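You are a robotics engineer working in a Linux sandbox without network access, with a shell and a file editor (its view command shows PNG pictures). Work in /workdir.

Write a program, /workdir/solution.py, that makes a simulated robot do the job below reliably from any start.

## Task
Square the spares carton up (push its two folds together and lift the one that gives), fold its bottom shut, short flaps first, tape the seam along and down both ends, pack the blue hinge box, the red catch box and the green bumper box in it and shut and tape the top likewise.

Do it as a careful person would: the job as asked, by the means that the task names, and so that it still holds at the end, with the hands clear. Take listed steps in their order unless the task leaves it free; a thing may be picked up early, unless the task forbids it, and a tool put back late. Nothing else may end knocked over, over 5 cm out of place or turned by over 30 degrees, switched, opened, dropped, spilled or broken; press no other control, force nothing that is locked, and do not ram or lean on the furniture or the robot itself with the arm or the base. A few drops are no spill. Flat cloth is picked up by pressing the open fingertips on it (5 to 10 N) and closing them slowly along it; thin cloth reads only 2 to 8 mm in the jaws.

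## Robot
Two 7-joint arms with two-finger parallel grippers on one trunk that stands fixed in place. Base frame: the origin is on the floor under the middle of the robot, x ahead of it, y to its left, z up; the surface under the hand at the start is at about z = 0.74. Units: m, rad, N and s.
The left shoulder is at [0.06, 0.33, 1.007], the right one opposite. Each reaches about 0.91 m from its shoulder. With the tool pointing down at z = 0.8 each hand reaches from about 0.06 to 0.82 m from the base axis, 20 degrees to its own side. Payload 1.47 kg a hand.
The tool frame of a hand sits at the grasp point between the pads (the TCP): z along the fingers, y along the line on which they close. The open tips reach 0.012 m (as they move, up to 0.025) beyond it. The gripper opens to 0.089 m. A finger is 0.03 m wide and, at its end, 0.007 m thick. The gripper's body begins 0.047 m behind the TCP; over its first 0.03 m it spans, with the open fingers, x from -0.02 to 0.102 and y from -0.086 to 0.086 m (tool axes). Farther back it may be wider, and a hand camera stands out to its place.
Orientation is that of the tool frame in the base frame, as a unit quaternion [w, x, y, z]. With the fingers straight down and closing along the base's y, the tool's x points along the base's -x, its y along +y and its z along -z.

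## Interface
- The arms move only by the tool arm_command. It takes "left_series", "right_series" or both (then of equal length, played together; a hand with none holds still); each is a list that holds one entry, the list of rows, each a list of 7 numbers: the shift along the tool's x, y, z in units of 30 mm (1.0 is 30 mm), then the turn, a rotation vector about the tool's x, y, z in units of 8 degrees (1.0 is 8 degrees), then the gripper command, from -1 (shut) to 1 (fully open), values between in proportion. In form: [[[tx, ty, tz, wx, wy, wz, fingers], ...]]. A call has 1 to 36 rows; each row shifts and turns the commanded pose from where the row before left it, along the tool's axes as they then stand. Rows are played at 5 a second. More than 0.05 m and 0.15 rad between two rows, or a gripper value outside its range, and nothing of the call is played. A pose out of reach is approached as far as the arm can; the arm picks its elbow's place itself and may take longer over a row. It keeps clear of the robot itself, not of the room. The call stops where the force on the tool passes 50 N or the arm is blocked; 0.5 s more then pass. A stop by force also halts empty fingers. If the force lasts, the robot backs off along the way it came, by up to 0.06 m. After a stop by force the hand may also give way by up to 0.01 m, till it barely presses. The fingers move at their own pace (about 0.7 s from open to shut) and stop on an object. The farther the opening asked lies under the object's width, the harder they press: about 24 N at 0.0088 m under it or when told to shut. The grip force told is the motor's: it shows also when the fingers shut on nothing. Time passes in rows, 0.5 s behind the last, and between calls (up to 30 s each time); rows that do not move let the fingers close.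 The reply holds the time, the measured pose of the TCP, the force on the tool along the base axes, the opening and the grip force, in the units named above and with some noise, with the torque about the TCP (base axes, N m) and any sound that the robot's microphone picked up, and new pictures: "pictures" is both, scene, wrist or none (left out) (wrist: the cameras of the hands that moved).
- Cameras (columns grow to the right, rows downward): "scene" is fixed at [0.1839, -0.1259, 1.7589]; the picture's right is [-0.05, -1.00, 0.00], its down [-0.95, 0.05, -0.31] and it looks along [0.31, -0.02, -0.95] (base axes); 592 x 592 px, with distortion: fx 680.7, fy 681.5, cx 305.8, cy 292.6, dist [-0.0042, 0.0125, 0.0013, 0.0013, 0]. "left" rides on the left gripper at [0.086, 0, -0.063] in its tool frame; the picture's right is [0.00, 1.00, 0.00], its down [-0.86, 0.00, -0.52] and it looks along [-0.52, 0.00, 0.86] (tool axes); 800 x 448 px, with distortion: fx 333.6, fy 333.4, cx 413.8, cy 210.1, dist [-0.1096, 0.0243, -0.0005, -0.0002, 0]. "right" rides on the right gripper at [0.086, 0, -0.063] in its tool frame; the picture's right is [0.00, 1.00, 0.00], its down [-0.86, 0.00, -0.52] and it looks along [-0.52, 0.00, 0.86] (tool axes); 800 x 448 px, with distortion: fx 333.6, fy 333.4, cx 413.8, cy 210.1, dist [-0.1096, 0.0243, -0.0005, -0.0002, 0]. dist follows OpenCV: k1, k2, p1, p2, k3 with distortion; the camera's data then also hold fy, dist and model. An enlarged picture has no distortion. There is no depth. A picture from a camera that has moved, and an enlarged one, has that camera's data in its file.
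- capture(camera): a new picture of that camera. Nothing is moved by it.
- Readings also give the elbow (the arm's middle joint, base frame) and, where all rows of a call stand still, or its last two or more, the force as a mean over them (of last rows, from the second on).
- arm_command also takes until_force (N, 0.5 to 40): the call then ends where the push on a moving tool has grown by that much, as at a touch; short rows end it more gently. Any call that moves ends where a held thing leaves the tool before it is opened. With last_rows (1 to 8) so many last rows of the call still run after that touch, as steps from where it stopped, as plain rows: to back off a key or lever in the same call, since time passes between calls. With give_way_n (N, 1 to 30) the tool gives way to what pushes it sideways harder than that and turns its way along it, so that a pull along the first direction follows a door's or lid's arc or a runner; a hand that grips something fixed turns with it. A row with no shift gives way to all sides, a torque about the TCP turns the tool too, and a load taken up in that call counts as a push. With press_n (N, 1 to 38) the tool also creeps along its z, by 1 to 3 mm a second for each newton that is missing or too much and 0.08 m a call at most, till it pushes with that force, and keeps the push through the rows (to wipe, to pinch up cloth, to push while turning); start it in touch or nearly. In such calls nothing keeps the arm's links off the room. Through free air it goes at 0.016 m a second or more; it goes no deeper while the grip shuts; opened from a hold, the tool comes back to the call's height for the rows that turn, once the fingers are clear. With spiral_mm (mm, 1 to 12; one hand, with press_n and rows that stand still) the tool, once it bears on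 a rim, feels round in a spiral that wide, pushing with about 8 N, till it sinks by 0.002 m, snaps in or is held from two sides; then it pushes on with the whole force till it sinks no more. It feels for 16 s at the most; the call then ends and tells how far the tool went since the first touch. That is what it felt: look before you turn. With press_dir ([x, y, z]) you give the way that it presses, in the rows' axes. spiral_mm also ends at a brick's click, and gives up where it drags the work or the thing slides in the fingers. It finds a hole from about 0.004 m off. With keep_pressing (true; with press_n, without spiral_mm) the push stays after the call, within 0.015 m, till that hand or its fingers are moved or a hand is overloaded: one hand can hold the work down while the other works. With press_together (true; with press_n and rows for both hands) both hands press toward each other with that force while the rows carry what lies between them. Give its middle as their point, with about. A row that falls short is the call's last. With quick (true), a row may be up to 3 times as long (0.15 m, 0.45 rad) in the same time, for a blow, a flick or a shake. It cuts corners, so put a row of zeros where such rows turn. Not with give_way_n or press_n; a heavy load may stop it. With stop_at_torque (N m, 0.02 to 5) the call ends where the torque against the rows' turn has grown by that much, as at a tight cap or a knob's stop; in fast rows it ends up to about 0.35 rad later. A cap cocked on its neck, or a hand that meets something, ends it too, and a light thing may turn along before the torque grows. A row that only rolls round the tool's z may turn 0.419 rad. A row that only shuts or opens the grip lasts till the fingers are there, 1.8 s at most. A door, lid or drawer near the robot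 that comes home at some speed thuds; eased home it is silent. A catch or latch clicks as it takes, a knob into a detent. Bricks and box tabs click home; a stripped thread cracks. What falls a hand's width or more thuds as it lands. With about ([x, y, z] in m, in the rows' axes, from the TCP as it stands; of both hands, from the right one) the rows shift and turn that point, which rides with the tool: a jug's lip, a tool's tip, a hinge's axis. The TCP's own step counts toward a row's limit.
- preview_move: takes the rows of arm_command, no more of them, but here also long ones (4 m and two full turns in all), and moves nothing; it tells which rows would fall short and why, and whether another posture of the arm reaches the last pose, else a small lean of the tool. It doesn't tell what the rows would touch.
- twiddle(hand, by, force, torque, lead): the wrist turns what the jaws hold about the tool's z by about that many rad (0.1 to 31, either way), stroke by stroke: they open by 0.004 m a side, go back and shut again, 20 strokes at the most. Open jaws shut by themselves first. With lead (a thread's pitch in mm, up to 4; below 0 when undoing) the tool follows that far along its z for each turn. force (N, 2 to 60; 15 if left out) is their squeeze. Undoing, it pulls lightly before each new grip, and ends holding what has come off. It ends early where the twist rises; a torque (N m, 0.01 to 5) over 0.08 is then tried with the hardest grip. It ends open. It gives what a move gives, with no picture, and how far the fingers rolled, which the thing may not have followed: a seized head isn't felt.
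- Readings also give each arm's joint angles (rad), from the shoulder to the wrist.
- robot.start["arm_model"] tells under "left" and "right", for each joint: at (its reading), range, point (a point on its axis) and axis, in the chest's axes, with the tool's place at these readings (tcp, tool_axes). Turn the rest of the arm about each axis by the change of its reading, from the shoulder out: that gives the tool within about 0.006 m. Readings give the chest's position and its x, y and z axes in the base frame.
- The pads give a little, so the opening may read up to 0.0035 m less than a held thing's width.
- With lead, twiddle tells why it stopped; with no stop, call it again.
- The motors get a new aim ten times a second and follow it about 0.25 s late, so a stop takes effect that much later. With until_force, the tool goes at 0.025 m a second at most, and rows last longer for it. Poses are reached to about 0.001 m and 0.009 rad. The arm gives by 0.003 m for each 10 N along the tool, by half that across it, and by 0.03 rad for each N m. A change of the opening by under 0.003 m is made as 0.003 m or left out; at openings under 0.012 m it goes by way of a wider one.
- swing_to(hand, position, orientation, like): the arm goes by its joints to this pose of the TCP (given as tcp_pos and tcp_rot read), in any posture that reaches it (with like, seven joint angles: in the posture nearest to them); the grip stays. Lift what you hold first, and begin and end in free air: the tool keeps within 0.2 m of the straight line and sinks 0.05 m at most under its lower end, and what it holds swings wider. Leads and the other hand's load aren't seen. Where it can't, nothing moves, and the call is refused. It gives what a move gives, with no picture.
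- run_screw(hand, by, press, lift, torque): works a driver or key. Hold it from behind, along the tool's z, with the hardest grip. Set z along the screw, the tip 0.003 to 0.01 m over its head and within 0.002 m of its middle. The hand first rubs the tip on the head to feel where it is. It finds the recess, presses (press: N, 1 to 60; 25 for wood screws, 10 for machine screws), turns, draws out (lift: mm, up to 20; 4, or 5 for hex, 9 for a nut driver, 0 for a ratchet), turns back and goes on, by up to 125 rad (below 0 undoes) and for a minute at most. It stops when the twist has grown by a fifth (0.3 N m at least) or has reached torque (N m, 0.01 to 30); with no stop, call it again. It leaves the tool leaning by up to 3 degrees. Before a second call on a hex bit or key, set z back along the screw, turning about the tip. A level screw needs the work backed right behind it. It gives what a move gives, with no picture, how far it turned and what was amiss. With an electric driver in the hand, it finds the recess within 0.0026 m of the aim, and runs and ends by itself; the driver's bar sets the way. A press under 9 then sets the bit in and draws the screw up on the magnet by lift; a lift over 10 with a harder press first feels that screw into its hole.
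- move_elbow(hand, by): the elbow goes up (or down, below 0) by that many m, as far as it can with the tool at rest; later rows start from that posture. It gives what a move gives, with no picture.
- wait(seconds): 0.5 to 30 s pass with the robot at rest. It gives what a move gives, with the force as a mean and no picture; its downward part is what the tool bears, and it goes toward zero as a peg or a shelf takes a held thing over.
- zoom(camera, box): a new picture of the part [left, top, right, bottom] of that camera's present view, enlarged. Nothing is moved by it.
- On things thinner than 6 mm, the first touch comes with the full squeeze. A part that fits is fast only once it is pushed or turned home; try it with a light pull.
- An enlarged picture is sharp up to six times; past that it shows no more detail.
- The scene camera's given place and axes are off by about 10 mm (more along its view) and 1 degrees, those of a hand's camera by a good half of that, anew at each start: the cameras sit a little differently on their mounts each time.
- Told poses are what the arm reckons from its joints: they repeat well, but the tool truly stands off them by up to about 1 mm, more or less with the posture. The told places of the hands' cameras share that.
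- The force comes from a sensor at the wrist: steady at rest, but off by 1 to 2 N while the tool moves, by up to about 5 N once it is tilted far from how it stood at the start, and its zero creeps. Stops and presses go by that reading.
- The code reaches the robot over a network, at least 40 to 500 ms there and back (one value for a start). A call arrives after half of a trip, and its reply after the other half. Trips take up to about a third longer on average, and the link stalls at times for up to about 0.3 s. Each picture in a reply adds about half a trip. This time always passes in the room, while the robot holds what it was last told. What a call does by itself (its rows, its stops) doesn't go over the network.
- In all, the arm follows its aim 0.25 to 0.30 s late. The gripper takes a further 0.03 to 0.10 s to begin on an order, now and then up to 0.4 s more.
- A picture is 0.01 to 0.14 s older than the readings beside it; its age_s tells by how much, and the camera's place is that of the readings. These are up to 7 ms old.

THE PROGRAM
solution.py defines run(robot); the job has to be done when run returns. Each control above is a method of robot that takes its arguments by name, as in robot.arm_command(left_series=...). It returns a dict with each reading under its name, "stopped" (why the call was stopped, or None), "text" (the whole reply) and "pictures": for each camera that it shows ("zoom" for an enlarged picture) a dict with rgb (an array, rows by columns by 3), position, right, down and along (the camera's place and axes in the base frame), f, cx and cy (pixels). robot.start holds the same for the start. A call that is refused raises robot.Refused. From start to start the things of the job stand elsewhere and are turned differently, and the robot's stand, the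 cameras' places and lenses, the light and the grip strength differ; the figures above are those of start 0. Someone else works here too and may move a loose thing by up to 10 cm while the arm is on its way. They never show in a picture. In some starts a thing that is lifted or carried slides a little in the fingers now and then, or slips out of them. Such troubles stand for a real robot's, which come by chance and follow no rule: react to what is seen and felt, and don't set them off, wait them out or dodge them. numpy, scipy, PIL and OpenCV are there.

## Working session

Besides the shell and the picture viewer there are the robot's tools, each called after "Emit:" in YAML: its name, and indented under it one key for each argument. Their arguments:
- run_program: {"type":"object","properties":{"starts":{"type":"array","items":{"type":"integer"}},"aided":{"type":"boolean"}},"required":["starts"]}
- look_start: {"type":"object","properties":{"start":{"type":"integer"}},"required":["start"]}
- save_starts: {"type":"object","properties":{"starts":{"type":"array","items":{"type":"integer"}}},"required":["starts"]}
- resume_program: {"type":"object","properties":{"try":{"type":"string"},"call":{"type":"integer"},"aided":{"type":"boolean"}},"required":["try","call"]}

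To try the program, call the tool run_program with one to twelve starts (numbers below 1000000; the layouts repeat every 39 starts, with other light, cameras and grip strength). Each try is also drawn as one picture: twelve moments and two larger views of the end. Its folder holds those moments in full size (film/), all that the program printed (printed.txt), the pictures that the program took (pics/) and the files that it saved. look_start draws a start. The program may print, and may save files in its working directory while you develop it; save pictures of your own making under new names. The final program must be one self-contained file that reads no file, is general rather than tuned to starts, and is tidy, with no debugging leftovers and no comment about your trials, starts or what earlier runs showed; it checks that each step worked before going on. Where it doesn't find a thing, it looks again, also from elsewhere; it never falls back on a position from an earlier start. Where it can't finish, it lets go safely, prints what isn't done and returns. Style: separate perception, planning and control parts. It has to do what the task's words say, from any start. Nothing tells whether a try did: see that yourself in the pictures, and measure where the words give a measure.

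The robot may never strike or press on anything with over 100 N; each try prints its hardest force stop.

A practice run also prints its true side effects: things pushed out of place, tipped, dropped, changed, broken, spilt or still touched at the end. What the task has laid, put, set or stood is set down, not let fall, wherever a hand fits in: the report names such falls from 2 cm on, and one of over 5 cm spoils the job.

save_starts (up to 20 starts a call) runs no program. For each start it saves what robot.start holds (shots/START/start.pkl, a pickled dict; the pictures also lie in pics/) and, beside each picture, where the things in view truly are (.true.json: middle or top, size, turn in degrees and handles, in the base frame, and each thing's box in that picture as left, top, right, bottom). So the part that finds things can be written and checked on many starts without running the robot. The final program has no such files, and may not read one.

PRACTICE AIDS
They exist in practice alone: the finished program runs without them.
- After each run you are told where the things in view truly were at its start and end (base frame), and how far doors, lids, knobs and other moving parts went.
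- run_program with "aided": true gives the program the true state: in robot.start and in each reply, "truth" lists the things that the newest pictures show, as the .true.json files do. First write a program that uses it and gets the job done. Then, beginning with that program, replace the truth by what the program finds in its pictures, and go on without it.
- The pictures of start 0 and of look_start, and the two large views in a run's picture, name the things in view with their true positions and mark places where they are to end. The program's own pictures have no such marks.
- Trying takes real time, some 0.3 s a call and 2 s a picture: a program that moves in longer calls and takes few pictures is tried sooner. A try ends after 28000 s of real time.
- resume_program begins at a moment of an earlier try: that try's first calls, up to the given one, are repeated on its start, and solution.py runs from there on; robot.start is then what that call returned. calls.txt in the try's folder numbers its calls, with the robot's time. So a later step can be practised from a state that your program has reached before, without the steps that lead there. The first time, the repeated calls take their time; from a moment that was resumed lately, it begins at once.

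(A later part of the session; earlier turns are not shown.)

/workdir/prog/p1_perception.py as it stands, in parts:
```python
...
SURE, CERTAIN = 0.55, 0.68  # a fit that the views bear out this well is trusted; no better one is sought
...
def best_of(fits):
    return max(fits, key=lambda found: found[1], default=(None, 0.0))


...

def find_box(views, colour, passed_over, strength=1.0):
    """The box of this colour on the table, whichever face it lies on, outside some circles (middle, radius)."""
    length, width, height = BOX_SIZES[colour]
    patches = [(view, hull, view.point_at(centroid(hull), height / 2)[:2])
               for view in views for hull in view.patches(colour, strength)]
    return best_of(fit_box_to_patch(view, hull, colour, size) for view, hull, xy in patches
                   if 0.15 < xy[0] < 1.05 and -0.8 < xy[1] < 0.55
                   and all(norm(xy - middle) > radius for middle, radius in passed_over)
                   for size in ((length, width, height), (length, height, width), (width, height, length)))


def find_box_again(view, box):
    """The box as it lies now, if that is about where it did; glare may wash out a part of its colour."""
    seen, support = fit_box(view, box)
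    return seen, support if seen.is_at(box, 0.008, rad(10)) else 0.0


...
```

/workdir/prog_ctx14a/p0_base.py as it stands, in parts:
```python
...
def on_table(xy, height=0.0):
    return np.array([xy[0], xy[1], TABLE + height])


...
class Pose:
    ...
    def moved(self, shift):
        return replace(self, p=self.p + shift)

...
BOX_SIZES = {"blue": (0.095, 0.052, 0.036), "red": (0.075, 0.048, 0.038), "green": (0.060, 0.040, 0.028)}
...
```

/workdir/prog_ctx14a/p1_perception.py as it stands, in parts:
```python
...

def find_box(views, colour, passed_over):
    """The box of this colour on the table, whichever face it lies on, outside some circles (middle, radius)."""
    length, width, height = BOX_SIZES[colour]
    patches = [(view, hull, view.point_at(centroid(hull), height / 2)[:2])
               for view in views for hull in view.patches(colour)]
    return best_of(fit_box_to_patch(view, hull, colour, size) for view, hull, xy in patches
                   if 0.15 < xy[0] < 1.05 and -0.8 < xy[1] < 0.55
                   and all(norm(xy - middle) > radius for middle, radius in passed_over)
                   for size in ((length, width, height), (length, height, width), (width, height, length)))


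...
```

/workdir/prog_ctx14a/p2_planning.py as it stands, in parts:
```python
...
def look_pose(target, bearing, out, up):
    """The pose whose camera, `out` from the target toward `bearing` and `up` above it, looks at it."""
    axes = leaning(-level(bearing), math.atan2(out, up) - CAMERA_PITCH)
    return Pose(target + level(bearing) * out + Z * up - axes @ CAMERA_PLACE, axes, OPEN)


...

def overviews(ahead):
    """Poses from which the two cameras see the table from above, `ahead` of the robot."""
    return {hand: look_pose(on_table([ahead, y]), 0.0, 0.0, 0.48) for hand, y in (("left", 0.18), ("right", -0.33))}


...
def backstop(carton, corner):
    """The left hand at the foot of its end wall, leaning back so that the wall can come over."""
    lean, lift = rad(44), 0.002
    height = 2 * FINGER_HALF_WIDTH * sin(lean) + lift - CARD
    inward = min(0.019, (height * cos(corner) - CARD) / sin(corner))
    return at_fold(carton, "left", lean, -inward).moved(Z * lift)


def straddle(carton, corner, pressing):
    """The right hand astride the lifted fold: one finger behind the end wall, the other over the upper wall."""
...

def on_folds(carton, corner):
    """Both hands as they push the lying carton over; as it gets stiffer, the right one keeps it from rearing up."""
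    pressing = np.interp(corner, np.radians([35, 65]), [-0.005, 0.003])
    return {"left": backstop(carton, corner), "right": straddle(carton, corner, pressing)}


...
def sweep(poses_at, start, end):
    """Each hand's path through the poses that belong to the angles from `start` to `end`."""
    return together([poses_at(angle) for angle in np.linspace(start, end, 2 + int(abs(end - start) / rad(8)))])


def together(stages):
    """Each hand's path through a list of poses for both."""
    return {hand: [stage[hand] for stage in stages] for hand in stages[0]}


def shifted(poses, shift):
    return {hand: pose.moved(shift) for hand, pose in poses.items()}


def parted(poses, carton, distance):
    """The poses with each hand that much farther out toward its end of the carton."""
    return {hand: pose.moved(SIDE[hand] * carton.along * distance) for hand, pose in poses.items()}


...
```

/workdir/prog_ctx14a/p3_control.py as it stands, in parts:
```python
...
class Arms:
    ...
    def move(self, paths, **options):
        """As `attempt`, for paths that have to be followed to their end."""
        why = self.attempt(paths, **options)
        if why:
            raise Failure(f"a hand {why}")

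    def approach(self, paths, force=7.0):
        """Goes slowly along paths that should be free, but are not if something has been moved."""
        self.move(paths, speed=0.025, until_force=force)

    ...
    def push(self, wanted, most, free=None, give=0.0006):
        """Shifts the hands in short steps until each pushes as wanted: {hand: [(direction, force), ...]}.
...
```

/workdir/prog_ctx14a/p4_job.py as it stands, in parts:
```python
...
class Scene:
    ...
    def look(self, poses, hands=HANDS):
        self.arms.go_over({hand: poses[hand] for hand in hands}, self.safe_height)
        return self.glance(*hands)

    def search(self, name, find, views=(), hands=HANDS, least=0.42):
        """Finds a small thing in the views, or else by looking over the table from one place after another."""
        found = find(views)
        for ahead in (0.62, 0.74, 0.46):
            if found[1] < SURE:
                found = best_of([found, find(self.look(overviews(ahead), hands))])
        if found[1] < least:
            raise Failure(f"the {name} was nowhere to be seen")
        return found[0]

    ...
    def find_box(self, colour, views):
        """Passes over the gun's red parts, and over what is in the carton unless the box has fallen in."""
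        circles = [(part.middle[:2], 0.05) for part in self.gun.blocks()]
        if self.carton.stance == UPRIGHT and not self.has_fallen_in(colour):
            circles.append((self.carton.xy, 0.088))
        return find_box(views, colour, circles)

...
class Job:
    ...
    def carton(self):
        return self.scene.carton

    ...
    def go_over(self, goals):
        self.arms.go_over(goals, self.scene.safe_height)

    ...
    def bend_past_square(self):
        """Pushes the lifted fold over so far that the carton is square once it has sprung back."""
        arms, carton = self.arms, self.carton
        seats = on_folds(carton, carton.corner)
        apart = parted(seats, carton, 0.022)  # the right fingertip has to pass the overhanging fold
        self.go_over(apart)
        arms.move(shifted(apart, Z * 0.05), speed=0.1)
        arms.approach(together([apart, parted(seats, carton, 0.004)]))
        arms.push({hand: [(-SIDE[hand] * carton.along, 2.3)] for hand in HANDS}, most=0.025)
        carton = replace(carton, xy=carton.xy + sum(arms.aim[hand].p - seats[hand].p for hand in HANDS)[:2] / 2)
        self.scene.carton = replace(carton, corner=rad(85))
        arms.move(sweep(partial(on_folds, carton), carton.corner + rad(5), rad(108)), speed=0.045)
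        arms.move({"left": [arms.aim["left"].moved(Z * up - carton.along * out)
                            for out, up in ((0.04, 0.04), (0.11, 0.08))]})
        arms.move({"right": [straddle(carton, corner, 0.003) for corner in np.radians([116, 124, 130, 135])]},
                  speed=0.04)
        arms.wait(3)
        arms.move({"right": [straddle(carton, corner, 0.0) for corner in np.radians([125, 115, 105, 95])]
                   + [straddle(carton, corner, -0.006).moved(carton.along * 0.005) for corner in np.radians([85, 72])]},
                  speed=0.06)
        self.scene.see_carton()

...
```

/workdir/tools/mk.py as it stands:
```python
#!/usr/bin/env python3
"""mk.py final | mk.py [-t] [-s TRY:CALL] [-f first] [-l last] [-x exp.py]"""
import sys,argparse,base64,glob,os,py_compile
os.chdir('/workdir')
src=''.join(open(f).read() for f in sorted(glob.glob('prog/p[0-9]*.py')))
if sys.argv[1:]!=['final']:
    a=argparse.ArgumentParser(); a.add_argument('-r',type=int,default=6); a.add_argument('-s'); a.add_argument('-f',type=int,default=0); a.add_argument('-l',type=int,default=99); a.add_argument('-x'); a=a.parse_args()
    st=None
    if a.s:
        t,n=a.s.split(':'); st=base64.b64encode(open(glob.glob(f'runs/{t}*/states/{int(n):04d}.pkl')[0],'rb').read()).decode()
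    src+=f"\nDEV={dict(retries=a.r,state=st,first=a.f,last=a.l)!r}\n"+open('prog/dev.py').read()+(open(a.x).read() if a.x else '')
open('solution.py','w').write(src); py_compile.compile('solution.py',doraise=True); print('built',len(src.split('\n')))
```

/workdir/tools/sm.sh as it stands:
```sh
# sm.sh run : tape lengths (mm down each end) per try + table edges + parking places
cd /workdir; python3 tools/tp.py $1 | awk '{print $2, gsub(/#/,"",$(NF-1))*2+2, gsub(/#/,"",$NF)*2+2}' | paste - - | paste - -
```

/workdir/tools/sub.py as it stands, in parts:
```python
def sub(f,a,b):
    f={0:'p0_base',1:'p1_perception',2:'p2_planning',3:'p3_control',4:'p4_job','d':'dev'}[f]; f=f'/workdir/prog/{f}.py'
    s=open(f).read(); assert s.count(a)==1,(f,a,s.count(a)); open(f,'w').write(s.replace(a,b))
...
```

```bash
cd /workdir && python3 - <<'EOF'
exec(open('/workdir/tools/sub.py').read())
sub(1,'''def find_box(views, colour, passed_over, strength=1.0):
    """The box of this colour on the table, whichever face it lies on, outside some circles (middle, radius)."""
    length, width, height = BOX_SIZES[colour]
''','''def fit_box_to_patches(views, colour, passed_over, strength):
    length, width, height = BOX_SIZES[colour]
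''')
sub(1,'''def find_box_again(view, box):''','''def find_box(views, colour, passed_over):
    """The box of this colour on the table, whichever face it lies on, outside some circles (middle, radius)."""
    found = fit_box_to_patches(views, colour, passed_over, 1.0)
    if found[1] < SURE:  # glare may have washed its colour out
        pale = fit_box_to_patches(views, colour, passed_over, 0.4)
        return pale if pale[1] > SURE else found
    return found


def find_box_again(view, box):''')
sub(2,'''def overviews(ahead):
    """Poses from which the two cameras see the table from above, `ahead` of the robot."""
    return {hand: look_pose(on_table([ahead, y]), 0.0, 0.0, 0.48) for hand, y in (("left", 0.18), ("right", -0.33))}
''','''def overviews(ahead, leftward=0.0):
    """Poses from which the two cameras see the table from above, `ahead` of the robot."""
    return {hand: look_pose(on_table([ahead, y + leftward]), 0.0, 0.0, 0.48)
            for hand, y in (("left", 0.18), ("right", -0.33))}
''')
sub(4,'''        for ahead in (0.62, 0.74, 0.46):
            if found[1] < SURE:
                found = best_of([found, find(self.look(overviews(ahead), hands))])
''','''        for ahead, leftward in ((0.62, 0.0), (0.74, 0.0), (0.46, 0.0), (0.54, 0.14), (0.66, -0.14)):
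            if found[1] < (least if leftward else SURE):
                found = best_of([found, find(self.look(overviews(ahead, leftward), hands))])
''')
sub(2,'''def on_folds(carton, corner):
    """Both hands as they push the lying carton over; as it gets stiffer, the right one keeps it from rearing up."""
    pressing = np.interp(corner, np.radians([35, 65]), [-0.005, 0.003])
    return {"left": backstop(carton, corner), "right": straddle(carton, corner, pressing)}
''','''def on_folds(carton, corner, raised=0.0):
    """Both hands as they push the lying carton over; as it gets stiffer, the right one keeps it from rearing up."""
    pressing = np.interp(corner, np.radians([35, 65]), [-0.005, 0.003])
    return {"left": backstop(carton, corner).moved(Z * raised), "right": straddle(carton, corner, pressing)}
''')
sub(4,'''        seats = on_folds(carton, carton.corner)
        apart = parted(seats, carton, 0.022)  # the right fingertip has to pass the overhanging fold
        self.go_over(apart)
        arms.move(shifted(apart, Z * 0.05), speed=0.1)
        arms.approach(together([apart, parted(seats, carton, 0.004)]))
''','''        apart = parted(on_folds(carton, carton.corner), carton, 0.022)  # to pass the overhanging fold
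        self.go_over(apart)
        arms.move(shifted(apart, Z * 0.05), speed=0.1)
        arms.approach(shifted(apart, Z * 0.002))
        arms.push({"left": [(-Z, 3.0)]}, most=0.012)  # it feels for the table, to stay just above it
        raised = arms.aim["left"].p[2] + 0.004 - apart["left"].p[2]
        seats = on_folds(carton, carton.corner, raised)
        arms.approach(together([parted(seats, carton, distance) for distance in (0.022, 0.004)]))
''')
sub(4,'''sweep(partial(on_folds, carton), carton.corner''','''sweep(partial(on_folds, carton, raised=raised), carton.corner''')
EOF
grep -n "def sweep" -A8 prog/p*.py; grep -n "def together" -A6 prog/p*.py;  grep -n "def parted" -A6 prog/p*.py; sed -n 428,730p prog/p4_job.py
```

```text
prog/p2_planning.py:275:def sweep(poses_at, start, end):
prog/p2_planning.py-276-    """Each hand's path through the poses that belong to the angles from `start` to `end`."""
prog/p2_planning.py-277-    return together([poses_at(angle) for angle in np.linspace(start, end, 2 + int(abs(end - start) / rad(8)))])
prog/p2_planning.py-278-
prog/p2_planning.py-279-
prog/p2_planning.py-280-def together(stages):
prog/p2_planning.py-281-    """Each hand's path through a list of poses for both."""
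prog/p2_planning.py-282-    return {hand: [stage[hand] for stage in stages] for hand in stages[0]}
prog/p2_planning.py-283-
prog/p2_planning.py:280:def together(stages):
prog/p2_planning.py-281-    """Each hand's path through a list of poses for both."""
prog/p2_planning.py-282-    return {hand: [stage[hand] for stage in stages] for hand in stages[0]}
prog/p2_planning.py-283-
prog/p2_planning.py-284-
prog/p2_planning.py-285-def shifted(poses, shift):
prog/p2_planning.py-286-    return {hand: pose.moved(shift) for hand, pose in poses.items()}
prog/p2_planning.py:289:def parted(poses, carton, distance):
prog/p2_planning.py-290-    """The poses with each hand that much farther out toward its end of the carton."""
prog/p2_planning.py-291-    return {hand: pose.moved(SIDE[hand] * carton.along * distance) for hand, pose in poses.items()}
prog/p2_planning.py-292-
prog/p2_planning.py-293-
prog/p2_planning.py-294-# ======================================================================================
prog/p2_planning.py-295-# Planning: the tape gun
    # ---- shutting and taping

    def seal(self, stance):
        """Folds the upper end shut and tapes it."""
        if self.gun_home:
            self.return_gun()
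        self.bring_carton(stance)
        if min(self.carton.flaps[[0, 2]]) > rad(55) and self.scene.see_tape():
            return
        for _ in range(3):
            if min(self.carton.flaps[[1, 3]]) < rad(82) and max(self.carton.flaps[[0, 2]]) < rad(20):
                self.fold_short_flaps()
        free = self.fold_long_flaps()
        self.pick_gun()
        self.tape(free)
        self.return_gun()
        if not self.scene.see_tape():
            raise Failure("the tape does not run along the seam and down both ends")

    def fold_short_flaps(self):
        """Bends them far into the carton and holds them there, so that they spring back only to level."""
        arms, carton = self.arms, self.carton
        poses_at = partial(on_short_flaps, carton)
        first = min(carton.flaps[[1, 3]]) - rad(25)
        self.go_over(poses_at(first))
        arms.approach(poses_at(first))
        arms.move(sweep(poses_at, first, rad(149)), speed=0.05)
        arms.wait(15)
        arms.move(sweep(poses_at, rad(149), rad(65)), speed=0.08)
        self.scene.see_flaps(np.degrees(carton.flaps[:4]) * [1, 0, 1, 0] + [0, 85, 0, 85])

    def fold_long_flaps(self):
        """Folds them down, and leaves the left hand holding its one. Returns what the hands felt when free."""
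        arms, carton = self.arms, self.carton
        poses_at = partial(on_long_flaps, carton)
        first = min(carton.flaps[[0, 2]]) - rad(22)
        behind = {hand: pose.backed(0.06) for hand, pose in poses_at(first).items()}
        self.go_over(behind)
        arms.move(behind)
        arms.approach(poses_at(first))
        free = arms.forces()
        if arms.touch(sweep(poses_at, first, max(first, rad(60))), force=13.0):
            arms.move(together([poses_at(first), behind]), speed=0.05)
            raise Failure("the long flaps jammed")
        arms.move(sweep(poses_at, max(first, rad(60)), rad(93)), speed=0.04)
        arms.push({"right": [(-Z, 12.0)]}, most=0.02, free=free)
        nearer = sweep(partial(poses_at, radius=0.026), rad(25), rad(90))  # leaves the seam free for the gun
        arms.move({"left": sweep(poses_at, rad(90), rad(35))["left"] + nearer["left"]}, speed=0.06)
        arms.push({"left": [(-Z, 16.0)]}, most=0.03, free=free)
        arms.move({"right": sweep(poses_at, rad(90), rad(40))["right"]}, speed=0.08)
        self.hold_flap(free)
        self.scene.see_flaps([90, 90, 55, 90], hands=("right",))
        if self.carton.flaps[0] < rad(75):
            raise Failure("the left hand does not hold its flap down")
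        return free

    def hold_flap(self, free):
        self.arms.push({"left": [(-Z, 20.0), (self.carton.across, 0.0)]}, most=0.03, free=free)

    def pick_gun(self):
        arms = self.arms
        for _ in range(4):
            gun = self.scene.gun
            if gun.stance != RIGHT_WAY_UP or gun.xy[1] > FOR_TAPING.xy[1]:
                raise Failure("the tape gun does not lie ready for the right hand")
            if not self.scene.see_gun("right", above_gun(gun)):
                continue
            gun = self.scene.gun
            pose = gun.place.then(GUN_HOLD).opened(GUN_GAP)
            arms.move({"right": pose.moved(Z * 0.05)})
            if not arms.touch({"right": [pose, pose]}, force=5.0) and arms.grip("right", GUN_HANDLE_WIDTH):
                hold = self.scene.see_gun_hold()
                if hold and hold.is_near(GUN_HOLD, 0.008, rad(6)):
                    self.gun_home = self.gun_home or gun
                    arms.move({"right": arms.aim["right"].moved(Z * 0.10)}, speed=0.08)
                    return
            arms.release("right", GUN_GAP)
            arms.move({"right": pose.moved(Z * 0.10)})
        raise Failure("the tape gun could not be gripped")

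    def return_gun(self):
        """Lays the gun where it came from, and makes sure that it lies there."""
        arms, scene, home = self.arms, self.scene, self.gun_home
        if "right" in arms.loads:
            if arms.aim["right"].p[2] > home.place.p[2] + 0.13:
                arms.travel({"right": carrying_pose(self.carton)})
            pose = home.place.then(scene.see_gun_hold() or GUN_HOLD)
            arms.travel({"right": pose.moved(Z * 0.10)})
            arms.move({"right": pose.moved(Z * 0.02)}, speed=0.08)
            arms.set_down("right", pose, GUN_GAP)
            arms.move({"right": arms.aim["right"].moved(Z * 0.08)})
            scene.gun = home
        else:
            scene.see_carton()
            scene.gun = scene.search("tape gun", find_gun, least=0.25)
        for _ in range(16):
            hand, pose = gun_overview(scene.gun)
            if not scene.gun.is_at(home, 0.1, pi):
                self.step_aside(OTHER[hand])
            if scene.see_gun(hand, pose):
                if scene.gun.is_at(home, 0.03, rad(15)):
                    self.gun_home = None
                    return
                self.lead_gun_home()
        raise Failure("the tape gun could not be put back")

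    def lead_gun_home(self):
        """Takes one step toward that with a gun that has fallen: lays it flat, or moves it by its handle or roll."""
        models, scene, gun = self.arms.models, self.scene, self.scene.gun
        hands, goal = (HANDS, LANE[0]) if gun.xy[1] > BEYOND_CARTON else (("right",), FOR_FLIPPING.xy)
        if hands != HANDS and self.carton.xy[1] < FOR_TURNING.xy[1] - 0.05:  # the hand needs room beside the gun
            scene.see_carton()
            self.carry(replace(FOR_TURNING, stance=self.carton.stance, flaps=self.carton.flaps), np.radians([15, 15]))
            return
        obstacles, on_edge = [body_of(self.carton)], gun.stance in ON_EDGE
        ways = tippings(gun) if on_edge else ((path, GUN_HANDLE_WIDTH) for path in rescue_paths(gun, self.gun_home))
        way = next(((hand, path, width) for path, width in ways for hand in hands
                    if hand_clearance(path[0], obstacles) > 0 and models[hand].follows(path)), None)
        if way and self.lead_gun(*way):
            return
        if on_edge:
            raise Failure("the tape gun could not be laid flat")
        self.pull(*pull_path(roll_of(gun), goal, obstacles, scene.edges, models))

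    def lead_gun(self, hand, path, width):
        """Grips the gun at the start of the path, and lets go at its end. Tells whether it got hold of it."""
        arms, gun, start = self.arms, self.scene.gun, path[0].opened(width + GUN_ROOM)
        self.step_aside(OTHER[hand])
        self.go_over({hand: start})
        arms.move({hand: start.moved(Z * 0.12)})
        arms.touch({hand: [start, start]}, force=5.0)
        held = arms.aim[hand].is_near(start, 0.01, 0.1) and arms.grip(hand, width)
        if held:
            arms.attempt({hand: path}, speed=0.08, spin=0.5)
            self.scene.gun = Gun.lying(gun.xy + (arms.aim[hand].p - start.p)[:2], gun.heading, gun.stance)
        arms.release(hand, start.gap)
        arms.attempt({hand: arms.aim[hand].backed(0.07)}, speed=0.08)
        return held

    def tape(self, free):
        """Tapes the seam with the gun in the right hand, then takes both hands off the carton."""
        arms = self.arms
        arms.travel({"right": carrying_pose(self.carton)})
        hold = self.checked_hold(GUN_HOLD)
        self.hold_flap(free)
        try:
            self.lay_tape(hold)
        finally:
            arms.rise(("right",), carrying_pose(self.carton).p[2], speed=0.06)
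            arms.travel({"right": carrying_pose(self.carton)})
            arms.move({"left": arms.aim["left"].moved(Z * 0.04)}, speed=0.05)

    def checked_hold(self, last):
        """How the gun lies in the fingers now."""
        hold = self.scene.see_gun_hold(last)
        if not hold or not hold.is_near(GUN_HOLD, 0.025, rad(12)):
            raise Failure("the tape gun has slipped in the fingers")
        return hold

    def lay_tape(self, hold):
        """Rolls up the far end, along the seam and down the near end, and cuts the tape there."""
        arms, carton = self.arms, self.carton
        end = LENGTH / 2 + CARD + ROLLER_RADIUS

        def go(*stations, speed):
            """Takes the roller through stations: along the seam, up from it, and the gun's tilt in degrees."""
            arms.move({"right": [taping_pose(carton, hold, along, up, rad(tilt)) for along, up, tilt in stations]},
                      speed=speed, spin=0.4)

        def press(way, force, give, free=None):
            """Presses the roller on the carton, and tells how far it had to go."""
            before = arms.aim["right"].p
            arms.push({"right": [(way, force)]}, most=0.035, free=free, give=give)
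            return (arms.aim["right"].p - before) @ way

        go((-end - 0.015, 0.07, 20), speed=0.15)
        hold = self.checked_hold(hold)
        go((-end - 0.015, 0.0, 8), (-end - 0.012, -0.03, 2), (-end - 0.005, -0.044, 0), speed=0.08)
        wall = -end - 0.005 + press(carton.along, 5.8, 0.0015)
        felt = (arms.pose("right").then(hold.inverse()).apply(GUN_ROLLER) - carton.top) @ carton.along
        go((wall, -0.005, 6), speed=0.03)
        carton = replace(carton, xy=carton.xy + carton.along[:2] * np.clip(felt + end - 0.003, -0.008, 0.008))
        go((-end - 0.006, 0.0, 8), (-end - 0.006, 0.065, 20), (-0.089, 0.065, 20), speed=0.08)
        hold, free = self.checked_hold(hold), arms.forces()
        go((-0.089, 0.014, 20), speed=0.04)  # the roller brings the right-hand flap down
        top = 0.014 - press(-Z, 10.0, 0.0006, free)
        go((-0.05, top, 27), (0.0, top, 38), speed=0.035)
        top -= press(-Z, 7.5, 0.0007, free)  # the gun gives more as it tilts
        go((0.05, top, 50), speed=0.035)
        top -= press(-Z, 6.2, 0.0009, free)
        go((0.094, top - 0.001, 58), speed=0.035)
        go((0.105, 0.018, 58), speed=0.05)
        hold = self.checked_hold(hold)
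        go((end + 0.01, 0.012, 58), (end + 0.012, -0.008, 58), speed=0.05)
        wall = end + 0.012 - press(-carton.along, 6.0, 0.0009)
        go((wall, -0.043, 58), speed=0.03)
        go((end + 0.01, -0.042, 58), (end + 0.02, -0.04, 30), speed=0.05)  # tilted so, the blade meets the wall
        press(-carton.along, 4.0, 0.0009)
        go((end + 0.045, -0.02, 30), (end + 0.045, 0.07, 20), speed=0.08)

    # ---- packing

    def pack(self):
        for _ in range(15):
            if not self.scene.boxes:
                return
            self.bring_carton(UPRIGHT)
            if max(self.carton.flaps[[0, 2]]) > rad(-30):
                self.splay_long_flaps()
                continue
            fallen = list(filter(self.scene.has_fallen_in, self.scene.boxes))
            if fallen:
                self.unpack_box(fallen[0])
                continue
            # A box that lies on its side goes last, into the middle, where the short flaps pass over it.
            colour = min(self.scene.boxes, key=lambda colour: self.scene.boxes[colour].size[2] > 0.039)
            self.park_boxes(lambda box: box.colour == colour and self.is_unhandy(box))
            self.step_aside("right")
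            if self.free_slots[0] == MIDDLE_SLOT:
                self.spread_boxes()
            self.pack_box(colour)
        raise Failure(f"these boxes are not in the carton: {', '.join(self.scene.boxes)}")

    def splay_long_flaps(self):
        """Bends them outward, to make room for the hand."""
        arms, carton = self.arms, self.carton
        poses_at = partial(inside_long_flaps, carton)
        first = max(carton.flaps[[0, 2]]) + rad(20)
        self.go_over(poses_at(first))
        arms.approach(poses_at(first))
        arms.move(sweep(poses_at, first, rad(-92)), speed=0.05)
        arms.wait(5)
        arms.move(sweep(poses_at, rad(-92), rad(-20)), speed=0.08)
        self.scene.see_flaps([-48, 0, -48, 0])

    def unpack_box(self, colour):
        """Takes a box that has fallen into the carton out again, to set it in properly; if that fails, it stays."""
        scene = self.scene
        for _ in range(3):
            self.hover("left", above_opening(self.carton))
            grasp = unpacking_grasp(self.carton, scene.see_fallen_box(colour))
            if grasp and self.park_box(colour, grasp) and not scene.has_fallen_in(colour):
                return
        along = (scene.boxes.pop(colour).xy - self.carton.xy) @ self.carton.along[:2]
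        self.free_slots.remove(min(self.free_slots, key=lambda slot: abs(slot[0] - along)))

    def spread_boxes(self):
        """Pushes the first two boxes to the carton's ends."""
        arms, pose = self.arms, spreading_pose(self.carton)
        self.go_over({"left": pose})
        arms.move({"left": pose.moved(Z * 0.11)}, speed=0.06)
        arms.approach({"left": pose}, force=4.0)
        arms.move({"left": [pose.opened(gap) for gap in (0.03, 0.045, 0.058, 0.068, 0.068)]})
        arms.release("left", 0.055)
        arms.move({"left": arms.aim["left"].moved(Z * 0.2)})

    def pack_box(self, colour):
        arms, scene = self.arms, self.scene
        grasp = packing_grasp(scene.boxes[colour], scene.obstacles(colour), arms.models)
        if not grasp:
            raise Failure(f"the {colour} box lies where it cannot be taken")
        if not self.pick_box(colour, grasp):
            return
        box = scene.boxes[colour]
        above, pose = packing_path(self.carton, grasp, box, self.free_slots[0])
        self.go_over({"left": above})
        arms.move({"left": above})
        if not arms.touch({"left": pose.moved(Z * 0.01)}, force=5.0):
            arms.touch({"left": pose.moved(-Z * 0.012)}, force=2.5, speed=0.015)
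        if arms.aim["left"].p[2] > pose.p[2] + 0.02:
            arms.move({"left": above}, speed=0.06)
            raise Failure(f"the {colour} box did not go down to the carton's floor")
        arms.release("left", box.size[1] + 0.006)
        arms.move({"left": [arms.aim["left"].backed(0.03), above]}, speed=0.06)
        flaps = self.carton.flaps
        views = scene.see_carton(views=scene.glance("left"))
        scene.carton = replace(self.carton, flaps=flaps)  # their angles do not show well from straight above
        if not shows_inside(views, self.carton, colour):
            raise Failure(f"the {colour} box is not seen in the carton")
        del scene.boxes[colour], self.free_slots[0]


def run(robot):
    job = Job(robot)
    steps = job.steps()
    for i, (name, step) in enumerate(steps):
        try:
            job.persist(step)
        except Failure as failure:
            print(f"Stopped while {name}: {failure}. Not done: {', '.join(name for name, _ in steps[i:])}.")
            return
    print("The carton is packed, and taped at the bottom and the top.")
```

```bash
cd /workdir; python3 tools/lint.py 1; python3 tools/mk.py -r 6
```

```text
default never overridden solve rounds
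default never overridden persist tries
2321 lines; >120: 0 max 120
built 2499
```

Emit:
run_program:
  starts: [230,225]
  aided: true

```text
start 230: the program ran to its end; ended at 983 s after 430 calls; force stops 0; side effects: none; picture: runs/104_start230/film.png
truly, at the start (base frame, m): spares carton middle [0.603, -0.096, 0.742], turned -149.0 degrees; blue hinge box middle [0.567, 0.09, 0.758], turned 87.0 degrees; spares carton inside top [0.58, -0.058, 0.813], turned -149.0 degrees; red catch box middle [0.656, 0.265, 0.759], turned -154.0 degrees; green bumper box middle [0.658, 0.154, 0.754], turned -126.0 degrees; spares carton left bottom flap middle [0.586, -0.01, 0.748], turned to 0.0 degrees (shut 90.0, open 0.0); spares carton front bottom flap middle [0.558, -0.022, 0.742], turned to 0.0 degrees (shut 90.0, open 0.0); spares carton back bottom flap middle [0.438, -0.094, 0.751], turned to 0.0 degrees (shut 90.0, open 0.0); spares carton right bottom flap middle [0.414, -0.112, 0.744], turned to -0.0 degrees (shut 90.0, open 0.0); spares carton back wall middle [0.482, -0.168, 0.751], turned to 178.0 degrees (shut 90.0, open 0.0); spares carton right wall middle [0.456, -0.183, 0.744], turned to 2.0 degrees (shut 90.0, open 0.0); spares carton left wall middle [0.628, -0.08, 0.748], turned to 2.0 degrees (shut 90.0, open 0.0); spares carton back top flap middle [0.527, -0.242, 0.751], turned to 0.0 degrees (shut 90.0, open 0.0); spares carton front top flap middle [0.647, -0.17, 0.742], turned to 0.0 degrees (shut 90.0, open 0.0); spares carton left top flap middle [0.671, -0.151, 0.748], turned to 0.0 degrees (shut 90.0, open 0.0)
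truly, at the end (base frame, m): spares carton middle [0.512, -0.233, 0.792], turned -128.0 degrees; spares carton right top flap middle [0.414, -0.243, 0.839], turned to 90.0 degrees (shut 90.0, open 0.0); spares carton right wall middle [0.393, -0.271, 0.792], turned to 89.0 degrees (shut 90.0, open 0.0); spares carton front top flap middle [0.484, -0.212, 0.843], turned to 90.3 degrees (shut 90.0, open 0.0); spares carton back top flap middle [0.425, -0.169, 0.843], turned to 90.3 degrees (shut 90.0, open 0.0); spares carton left top flap middle [0.495, -0.138, 0.839], turned to 90.0 degrees (shut 90.0, open 0.0); spares carton back wall middle [0.397, -0.148, 0.792], turned to 91.0 degrees (shut 90.0, open 0.0); red tape gun middle [0.647, -0.505, 0.769], turned -8.0 degrees; spares carton left wall middle [0.517, -0.11, 0.792], turned to 89.0 degrees (shut 90.0, open 0.0)
truly, parts that move: spares carton left bottom flap turns from 90 (shut) to 0 (open) degrees: 0 at the start, 0 to 153.4 on the way, 89.7 at the end; spares carton front bottom flap turns from 90 (shut) to 0 (open) degrees: 0 at the start, -0.1 to 90.3 on the way, 90 at the end; spares carton back bottom flap turns from 90 (shut) to 0 (open) degrees: 0 at the start, 0 to 90.4 on the way, 90 at the end; spares carton right bottom flap turns from 90 (shut) to 0 (open) degrees: -0 at the start, -0 to 142.9 on the way, 89.7 at the end; spares carton back wall turns from 90 (shut) to 0 (open) degrees: 178 at the start, 45 to 178 on the way, 91 at the end; spares carton right wall turns from 90 (shut) to 0 (open) degrees: 2 at the start, 2 to 135 on the way, 89 at the end; spares carton left wall turns from 90 (shut) to 0 (open) degrees: 2 at the start, 2 to 135 on the way, 89 at the end; spares carton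 back top flap turns from 90 (shut) to 0 (open) degrees: 0 at the start, -89.3 to 90.3 on the way, 90.3 at the end
finished @430

start 225: the program ran to its end; ended at 1115 s after 440 calls; force stops 0; side effects: none; picture: runs/104_start225/film.png
truly, at the start (base frame, m): spares carton middle [0.598, -0.128, 0.742], turned -89.0 degrees; blue hinge box middle [0.465, 0.206, 0.758], turned 175.0 degrees; spares carton inside top [0.554, -0.129, 0.813], turned -89.0 degrees; red catch box middle [0.444, 0.038, 0.759], turned 87.0 degrees; green bumper box middle [0.715, 0.064, 0.754], turned -119.0 degrees; spares carton back bottom flap middle [0.516, -0.27, 0.751], turned to 0.0 degrees (shut 90.0, open 0.0); spares carton front bottom flap middle [0.512, -0.13, 0.742], turned to 0.0 degrees (shut 90.0, open 0.0); spares carton left bottom flap middle [0.515, -0.1, 0.748], turned to 0.0 degrees (shut 90.0, open 0.0); spares carton back wall middle [0.602, -0.268, 0.751], turned to 178.0 degrees (shut 90.0, open 0.0); spares carton left wall middle [0.598, -0.098, 0.748], turned to 2.0 degrees (shut 90.0, open 0.0); spares carton back top flap middle [0.688, -0.266, 0.751], turned to 0.0 degrees (shut 90.0, open 0.0); spares carton left top flap middle [0.68, -0.096, 0.748], turned to 0.0 degrees (shut 90.0, open 0.0); spares carton front top flap middle [0.685, -0.126, 0.742], turned to 0.0 degrees (shut 90.0, open 0.0)
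truly, at the end (base frame, m): spares carton middle [0.513, -0.233, 0.792], turned -128.0 degrees; spares carton right top flap middle [0.415, -0.242, 0.839], turned to 90.0 degrees (shut 90.0, open 0.0); spares carton right wall middle [0.393, -0.271, 0.792], turned to 89.0 degrees (shut 90.0, open 0.0); spares carton front top flap middle [0.485, -0.211, 0.843], turned to 90.2 degrees (shut 90.0, open 0.0); spares carton back top flap middle [0.426, -0.169, 0.843], turned to 90.3 degrees (shut 90.0, open 0.0); spares carton left top flap middle [0.496, -0.138, 0.839], turned to 90.0 degrees (shut 90.0, open 0.0); red tape gun middle [0.571, -0.565, 0.769], turned 12.0 degrees; spares carton back wall middle [0.398, -0.147, 0.792], turned to 91.0 degrees (shut 90.0, open 0.0); spares carton left wall middle [0.517, -0.109, 0.792], turned to 89.0 degrees (shut 90.0, open 0.0)
truly, parts that move: spares carton back bottom flap turns from 90 (shut) to 0 (open) degrees: 0 at the start, 0 to 90.3 on the way, 90 at the end; spares carton front bottom flap turns from 90 (shut) to 0 (open) degrees: 0 at the start, 0 to 90.3 on the way, 90 at the end; spares carton left bottom flap turns from 90 (shut) to 0 (open) degrees: 0 at the start, 0 to 139.3 on the way, 89.7 at the end; spares carton back wall turns from 90 (shut) to 0 (open) degrees: 178 at the start, 45 to 178 on the way, 91 at the end; spares carton left wall turns from 90 (shut) to 0 (open) degrees: 2 at the start, 2 to 135 on the way, 89 at the end; spares carton back top flap turns from 90 (shut) to 0 (open) degrees: 0 at the start, -87.8 to 90.3 on the way, 90.3 at the end; spares carton left top flap turns from 90 (shut) to 0 (open) degrees: 0 at the start, 0 to 140.8 on the way, 90 at the end; spares carton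 front top flap turns from 90 (shut) to 0 (open) degrees: 0 at the start, -87 to 90.3 on the way, 90.2 at the end
finished @440
```

```bash
cd /workdir; grep -n "bend_past_square" -A16 runs/104_start230/log.txt | cut -c1-150 | head -24; bash tools/sm.sh 104 2>&1 | tail; cat > tools/cmpc.py <<'EOF'
import sys,difflib
def rd(r):
    L=[l.split() for l in open(f'/workdir/runs/{r}/calls.txt') if l[0].isdigit()]
    t=[0]+[float(l[1]) for l in L]
    return [(int(l[0]),l[3],b-a) for l,a,b in zip(L,t,t[1:])]
A,B=rd(sys.argv[1]),rd(sys.argv[2])
k=lambda X:[x[1]+('' if x[1]!='arm_command' else 'SML'[(x[2]>2.2)+(x[2]>4.5)]) for x in X]
for op,i1,i2,j1,j2 in difflib.SequenceMatcher(None,k(A),k(B),autojunk=False).get_opcodes():
    if op!='equal' and abs((i2-i1)-(j2-j1))>0: print(op,A[i1][0] if i1<len(A) else 'end',[f'{x[1][:3]}{x[2]:.1f}' for x in A[i1:i2]],'|',B[j1][0] if j1<len(B) else 'end',[f'{x[1][:3]}{x[2]:.1f}' for x in B[j1:j2]])
EOF
python3 tools/cmpc.py 101_start225 104_start225 | cut -c1-250; grep -n "^--\|^==\|!!" runs/104_start225/log.txt | cut -c1-120 | head -120
```

```text
116:-- bend_past_square @99
117-[100] 215s x10 |l F(-0.3,0.1,-0.2) |r F(0.2,0.1,-0.1)
118-[101] 218s x9 |l F(-0.3,0.3,0.0) |r F(-0.3,0.2,-0.1)
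119-[102] 221s x11 |l F(-0.3,-0.0,-0.3) |r F(-0.2,0.2,-0.3) e(1,1,-1)
120-[103] 222s x2 |l F(0.1,-0.3,1.8)
121-[104] 224s x6 |l F(-0.2,-0.1,-0.2) |r F(-0.1,0.2,-0.3)
122-[105] 225s x2 |l F(-0.0,0.1,0.0) |r F(0.0,0.2,-0.2)
123-[106] 226s x2 |l F(-0.3,-0.0,0.0) |r F(0.0,0.2,-0.2)
124-[107] 227s x2 |l F(-0.7,0.1,0.2) |r F(-0.0,0.1,-0.3)
125-[108] 228s x2 |l F(-3.1,-0.1,0.7) |r F(1.7,0.2,0.1)
126-[109] 234s x27 |l F(-2.8,0.4,-0.7) e(-1,0,-2) |r F(0.9,0.4,6.5) e(-2,1,4) g66.4/4
127-[110] 236s x6 |l F(-0.8,0.4,-0.4) |r F(0.3,0.2,6.0) g66.4/4
128-[111] 238s x9 |r F(-1.0,-0.0,2.5) e(-2,0,3) !! stopped in row 8 (right hand): the held thing left the tool
129-[112] 240s x2 |r F(-1.3,-0.1,3.1) e(-2,-0,3)
130-[113] 243s wait
131-[114] 247s x15 |r F(-0.2,0.6,1.5)
132-[115] 248s x3 |l F(-0.3,0.1,-1.3) |r F(-0.2,-0.1,-0.3)
bottom 62 62	upright 98 98	bottom 64 62	upright 98 98
insert 23 [] | 23 ['arm2.2']
replace 25 ['arm1.4', 'arm4.6'] | 26 ['arm4.5']
insert 57 [] | 57 ['arm1.4']
insert 93 [] | 94 ['arm3.4', 'arm3.7', 'arm3.1', 'arm2.7']
insert 95 [] | 100 ['arm3.1', 'cap0.4', 'cap0.6']
replace 101 ['arm3.3', 'cap0.4', 'cap0.6', 'arm3.7', 'arm2.8', 'arm4.2'] | 109 ['arm1.3', 'arm1.3']
delete 146 ['arm4.7', 'arm3.7', 'wai15.8', 'arm3.5', 'arm1.8', 'arm4.1', 'cap0.4', 'cap0.6', 'arm7.7'] | 150 []
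insert 159 [] | 154 ['arm1.3']
insert 213 [] | 209 ['arm1.3']
insert 245 [] | 242 ['arm2.2']
delete 252 ['arm3.2', 'arm4.1', 'arm1.5', 'arm1.3', 'arm1.3', 'arm7.1', 'arm1.8', 'arm1.9', 'arm1.7', 'arm5.4', 'cap0.4', 'cap0.5', 'arm4.5'] | 250 []
replace 346 ['arm2.2'] | 331 ['arm1.7', 'arm1.9', 'cap0.4']
replace 349 ['arm4.8'] | 336 ['cap0.4', 'arm1.9', 'arm1.8', 'arm2.3', 'arm4.1']
insert 374 [] | 365 ['arm1.3']
replace 382 ['arm1.6', 'arm4.5'] | 374 ['arm4.6']
insert 401 [] | 392 ['arm1.3']
insert 407 [] | 399 ['arm1.3']
delete 409 ['arm1.3'] | 402 []
1:==== step 0 finding the things @0
17:==== step 1 squaring the carton @15
18:-- square_carton @15
19:-- park_boxes @15
20:-- park_box red @15
21:-- pick_box red Grasp(hand='left', turn=np.float64(-1.5707963267948966), lean=np.float64(0.17453292519943295), depth=
31:-- put_box left pose (0.3801,0.2892,0.7703) z(-0.030,0.171,-0.985) @24
35:[28] 95s x20 |l F(-0.3,0.6,0.7) e(0,0,13) g74.9/21 !! stopped in row 17 (left hand): touch
40:-- park_box blue @31
41:-- pick_box blue Grasp(hand='left', turn=np.float64(3.141592653589793), lean=np.float64(0.17453292519943295), depth=0
52:-- put_box left pose (0.5433,0.3047,0.7737) z(0.171,0.030,-0.985) @40
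56:[44] 130s x20 |l F(-0.4,1.0,-0.5) e(1,1,13) g52.0/21 !! stopped in row 18 (left hand): touch
60:-- slide_carton lying (0.5250,-0.0300) h-109.0 a2.0 (0,0,0,0,0,0,0,0) @47
75:-- park_boxes @62
76:-- park_boxes @62
77:-- park_box green @62
78:-- pick_box green Grasp(hand='left', turn=np.float64(-1.5707963267948966), lean=np.float64(0.17453292519943295), dept
88:-- put_box left pose (0.7085,0.2897,0.7689) z(0.171,0.030,-0.985) @71
92:[75] 195s x20 |l F(-1.3,0.8,0.9) e(1,1,12) g59.3/21 !! stopped in row 18 (left hand): touch
96:-- lift_fold @78
120:-- park_boxes @102
121:-- bend_past_square @102
141:==== step 2 shutting and taping the bottom @122
142:-- seal bottom up @122
143:-- bring_carton bottom up @122
144:-- carry bottom up (0.4400,-0.1800) h-127.0 a90.0 (-1,1,1,2,1,1,0,-0) [-1.18682389  0.38397244] @122
156:[134] 326s x6 |l F(-3.8,0.8,-0.3) e(-11,4,8) |r F(2.9,-0.9,0.4) e(4,-2,9) !! stopped in row 5 (right hand): touch
161:-- fold_short_flaps @139
170:-- fold_long_flaps @148
191:-- pick_gun @168
200:-- tape @176
202:-- checked_hold pose (-0.0580,-0.0170,0.0030) z(0.731,0.000,-0.682) @177
204:-- lay_tape pose (-0.0552,-0.0170,0.0032) z(0.747,0.000,-0.665) @178
206:-- checked_hold pose (-0.0552,-0.0170,0.0032) z(0.747,0.000,-0.665) @179
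212:[185] 467s x2 |l F(-2.1,-0.9,19.1) |r F(-5.1,0.3,-4.4) e(-2,0,1) r(0.0,1.6,-0.1) g22.1/21 !! heard: rip
213:[186] 470s x9 |l F(-2.2,-1.3,19.3) |r F(-5.2,0.4,-3.2) e(-3,0,2) r(0.2,1.3,-0.2) g22.4/21 !! heard: rip
215:-- checked_hold pose (-0.0557,-0.0170,0.0032) z(0.748,0.000,-0.664) @187
219:[191] 478s x2 |l F(-2.2,-0.6,19.0) |r F(1.0,-0.4,6.0) e(-0,0,5) g22.1/21 !! heard: rip
220:[192] 484s x24 |l F(-2.4,-0.5,18.8) |r F(-0.1,-0.1,3.1) e(0,0,2) r(-0.2,1.0,0.0) g22.1/21 !! heard: rip, rip, rip
221:[193] 488s x14 |l F(-2.1,-0.7,18.8) |r F(-0.4,0.3,2.3) e(-0,-1,2) r(-0.0,1.2,-0.0) g22.1/21 !! heard: rip, rip
222:[194] 491s x11 |l F(-2.2,-0.6,18.8) |r F(0.2,0.0,1.6) e(0,-0,2) r(-0.1,1.1,-0.1) g22.1/21 !! heard: rip, rip
224:-- checked_hold pose (-0.0559,-0.0170,0.0032) z(0.747,0.000,-0.665) @195
230:[201] 501s x2 |l F(-2.3,-1.0,19.1) |r F(5.1,-0.0,-3.8) e(2,0,0) r(-0.2,-1.4,-0.1) g22.1/21 !! heard: rip
231:[202] 503s x7 |l F(-2.1,-0.7,19.0) |r F(5.1,-0.4,-3.7) e(2,1,1) r(-0.2,-1.5,0.0) g22.4/21 !! heard: rip
237:[208] 513s x2 |l F(-2.1,-0.9,19.2) |r F(1.8,0.3,-4.6) g22.1/21 !! heard: snap
242:-- return_gun @212
247:[217] 536s x11 |r F(0.3,0.3,-3.0) e(0,0,12) g22.1/21 !! stopped in row 9 (right hand): touch
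259:==== step 3 turning the carton over @229
260:-- bring_carton upright @229
261:-- carry lying (0.5000,-0.0600) h-102.0 a90.0 (2,-0,2,1,90,90,90,90) [ 0.34906585 -1.22173048] @229
272:[240] 591s x31 |l F(-2.3,-1.3,-1.0) e(73,55,77) r(-66.2,-18.0,-17.2) |r F(1.6,1.0,-0.9) e(109,-20,77) r(-66.7,-18.0,
274:[242] 599s x6 |l F(-3.0,-1.8,0.8) e(-7,-3,5) r(-0.6,0.7,0.4) |r F(2.1,1.7,-0.5) e(5,5,7) r(-0.0,0.9,-0.8) !! stopped
275:[243] 600s x2 |l F(-2.2,-1.6,0.6) e(-7,-3,5) r(-0.6,0.5,0.4) |r F(1.3,1.2,-0.5) e(5,6,7) r(0.1,0.9,-0.8) !! stopped 
280:-- carry upright (0.5000,-0.0600) h-102.0 a90.0 (2,0,-0,0,90,90,90,90) [ 0.78539816 -0.78539816] @248
288:[256] 636s x6 |l F(-3.0,-0.0,-0.5) e(-8,2,12) r(0.3,0.2,0.9) |r F(1.7,0.2,-0.3) e(6,1,11) !! stopped in row 3 (right
293:-- carry upright (0.4400,-0.1800) h-127.0 a90.0 (3,-0,1,-1,90,90,90,91) [0.26179939 0.26179939] @261
301:[269] 668s x6 |l F(-2.2,0.8,-0.7) e(-8,5,8) r(0.2,0.6,0.7) |r F(1.9,-0.5,0.1) e(4,-2,9) r(-0.4,-0.1,0.8) !! stopped 
306:==== step 4 packing the boxes @274
307:-- pack @274
308:-- bring_carton upright @274
309:-- splay_long_flaps @274
318:-- bring_carton upright @283
319:-- park_boxes @283
321:-- pack_box blue @284
322:-- pick_box blue Grasp(hand='left', turn=3.141592653589793, lean=0.15707963267948966, depth=0.013, roll=0.0, room=0.
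336:[298] 749s x8 |l F(-0.8,0.1,-1.1) e(-0,-2,12) g52.0/21 !! stopped in row 5 (left hand): touch
341:-- bring_carton upright @301
342:-- park_boxes @301
343:-- pack_box red @301
344:-- pick_box red Grasp(hand='left', turn=3.141592653589793, lean=0.15707963267948966, depth=0.013, roll=0.0, room=0.0
358:[315] 791s x8 |l F(-0.6,-0.4,0.1) e(0,-2,13) g48.1/21 !! stopped in row 5 (left hand): touch
363:-- bring_carton upright @318
364:-- park_boxes @318
365:-- spread_boxes @318
372:-- pack_box green @324
373:-- pick_box green Grasp(hand='left', turn=3.141592653589793, lean=0.15707963267948966, depth=0.013, roll=0.0, room=0
393:[344] 862s x8 |l F(-0.9,-0.1,-0.3) e(-1,-1,8) g39.5/21 !! stopped in row 7 (left hand): touch
398:==== step 5 shutting and taping the top @347
399:-- seal upright @347
400:-- bring_carton upright @347
401:-- fold_short_flaps @347
411:-- fold_long_flaps @357
430:-- pick_gun @375
439:-- tape @383
441:-- checked_hold pose (-0.0580,-0.0170,0.0030) z(0.731,0.000,-0.682) @384
443:-- lay_tape pose (-0.0560,-0.0170,0.0037) z(0.747,-0.000,-0.665) @385
445:-- checked_hold pose (-0.0560,-0.0170,0.0037) z(0.747,-0.000,-0.665) @386
451:[392] 1001s x2 |l F(-1.8,-0.8,19.2) |r F(-5.0,-0.3,-4.0) e(-4,0,2) r(-0.6,1.9,-0.1) g22.1/21 !! heard: rip
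452:[393] 1004s x9 |l F(-1.8,-1.0,19.3) |r F(-5.2,0.2,-2.9) e(-3,-0,3) r(-0.2,1.7,-0.2) g22.4/21 !! heard: rip
454:-- checked_hold pose (-0.0558,-0.0170,0.0037) z(0.746,0.000,-0.666) @394
458:[398] 1012s x2 |l F(-2.0,-0.4,19.1) |r F(0.6,-0.4,4.3) e(-1,1,5) g22.1/21 !! heard: rip
460:[400] 1019s x24 |l F(-1.7,-0.1,18.8) |r F(-0.9,0.1,2.3) e(-1,0,3) r(-0.2,1.4,-0.1) g22.1/21 !! heard: rip, rip, rip
461:[401] 1023s x14 |l F(-1.7,-0.6,19.4) |r F(0.1,0.2,2.2) e(-0,-0,3) r(-0.3,1.1,-0.1) g22.1/21 !! heard: rip, rip
462:[402] 1026s x11 |l F(-1.8,-0.3,19.1) |r F(-0.1,0.4,1.9) e(-0,-1,3) r(-0.3,1.3,-0.3) g22.1/21 !! heard: rip, rip
464:-- checked_hold pose (-0.0560,-0.0170,0.0033) z(0.747,-0.000,-0.665) @403
470:[409] 1036s x2 |l F(-1.7,-0.6,19.2) |r F(4.7,0.4,-3.8) e(1,-1,1) r(-0.2,-1.3,-0.1) g22.1/21 !! heard: rip
471:[410] 1038s x7 |l F(-1.8,-0.8,19.1) |r F(4.0,0.4,-4.1) e(1,-0,2) r(-0.2,-1.2,-0.3) g22.1/21 !! heard: rip
477:[416] 1048s x2 |l F(-1.4,-0.8,19.2) |r F(2.6,0.4,-4.1) e(-0,-0,2) r(-0.3,-0.7,0.0) g22.1/20 !! heard: snap
482:-- return_gun @420
487:[425] 1071s x11 |r F(0.4,0.1,-2.4) e(1,1,12) g22.1/20 !! stopped in row 9 (right hand): touch
501:==== step 6 taking the hands away @439
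```

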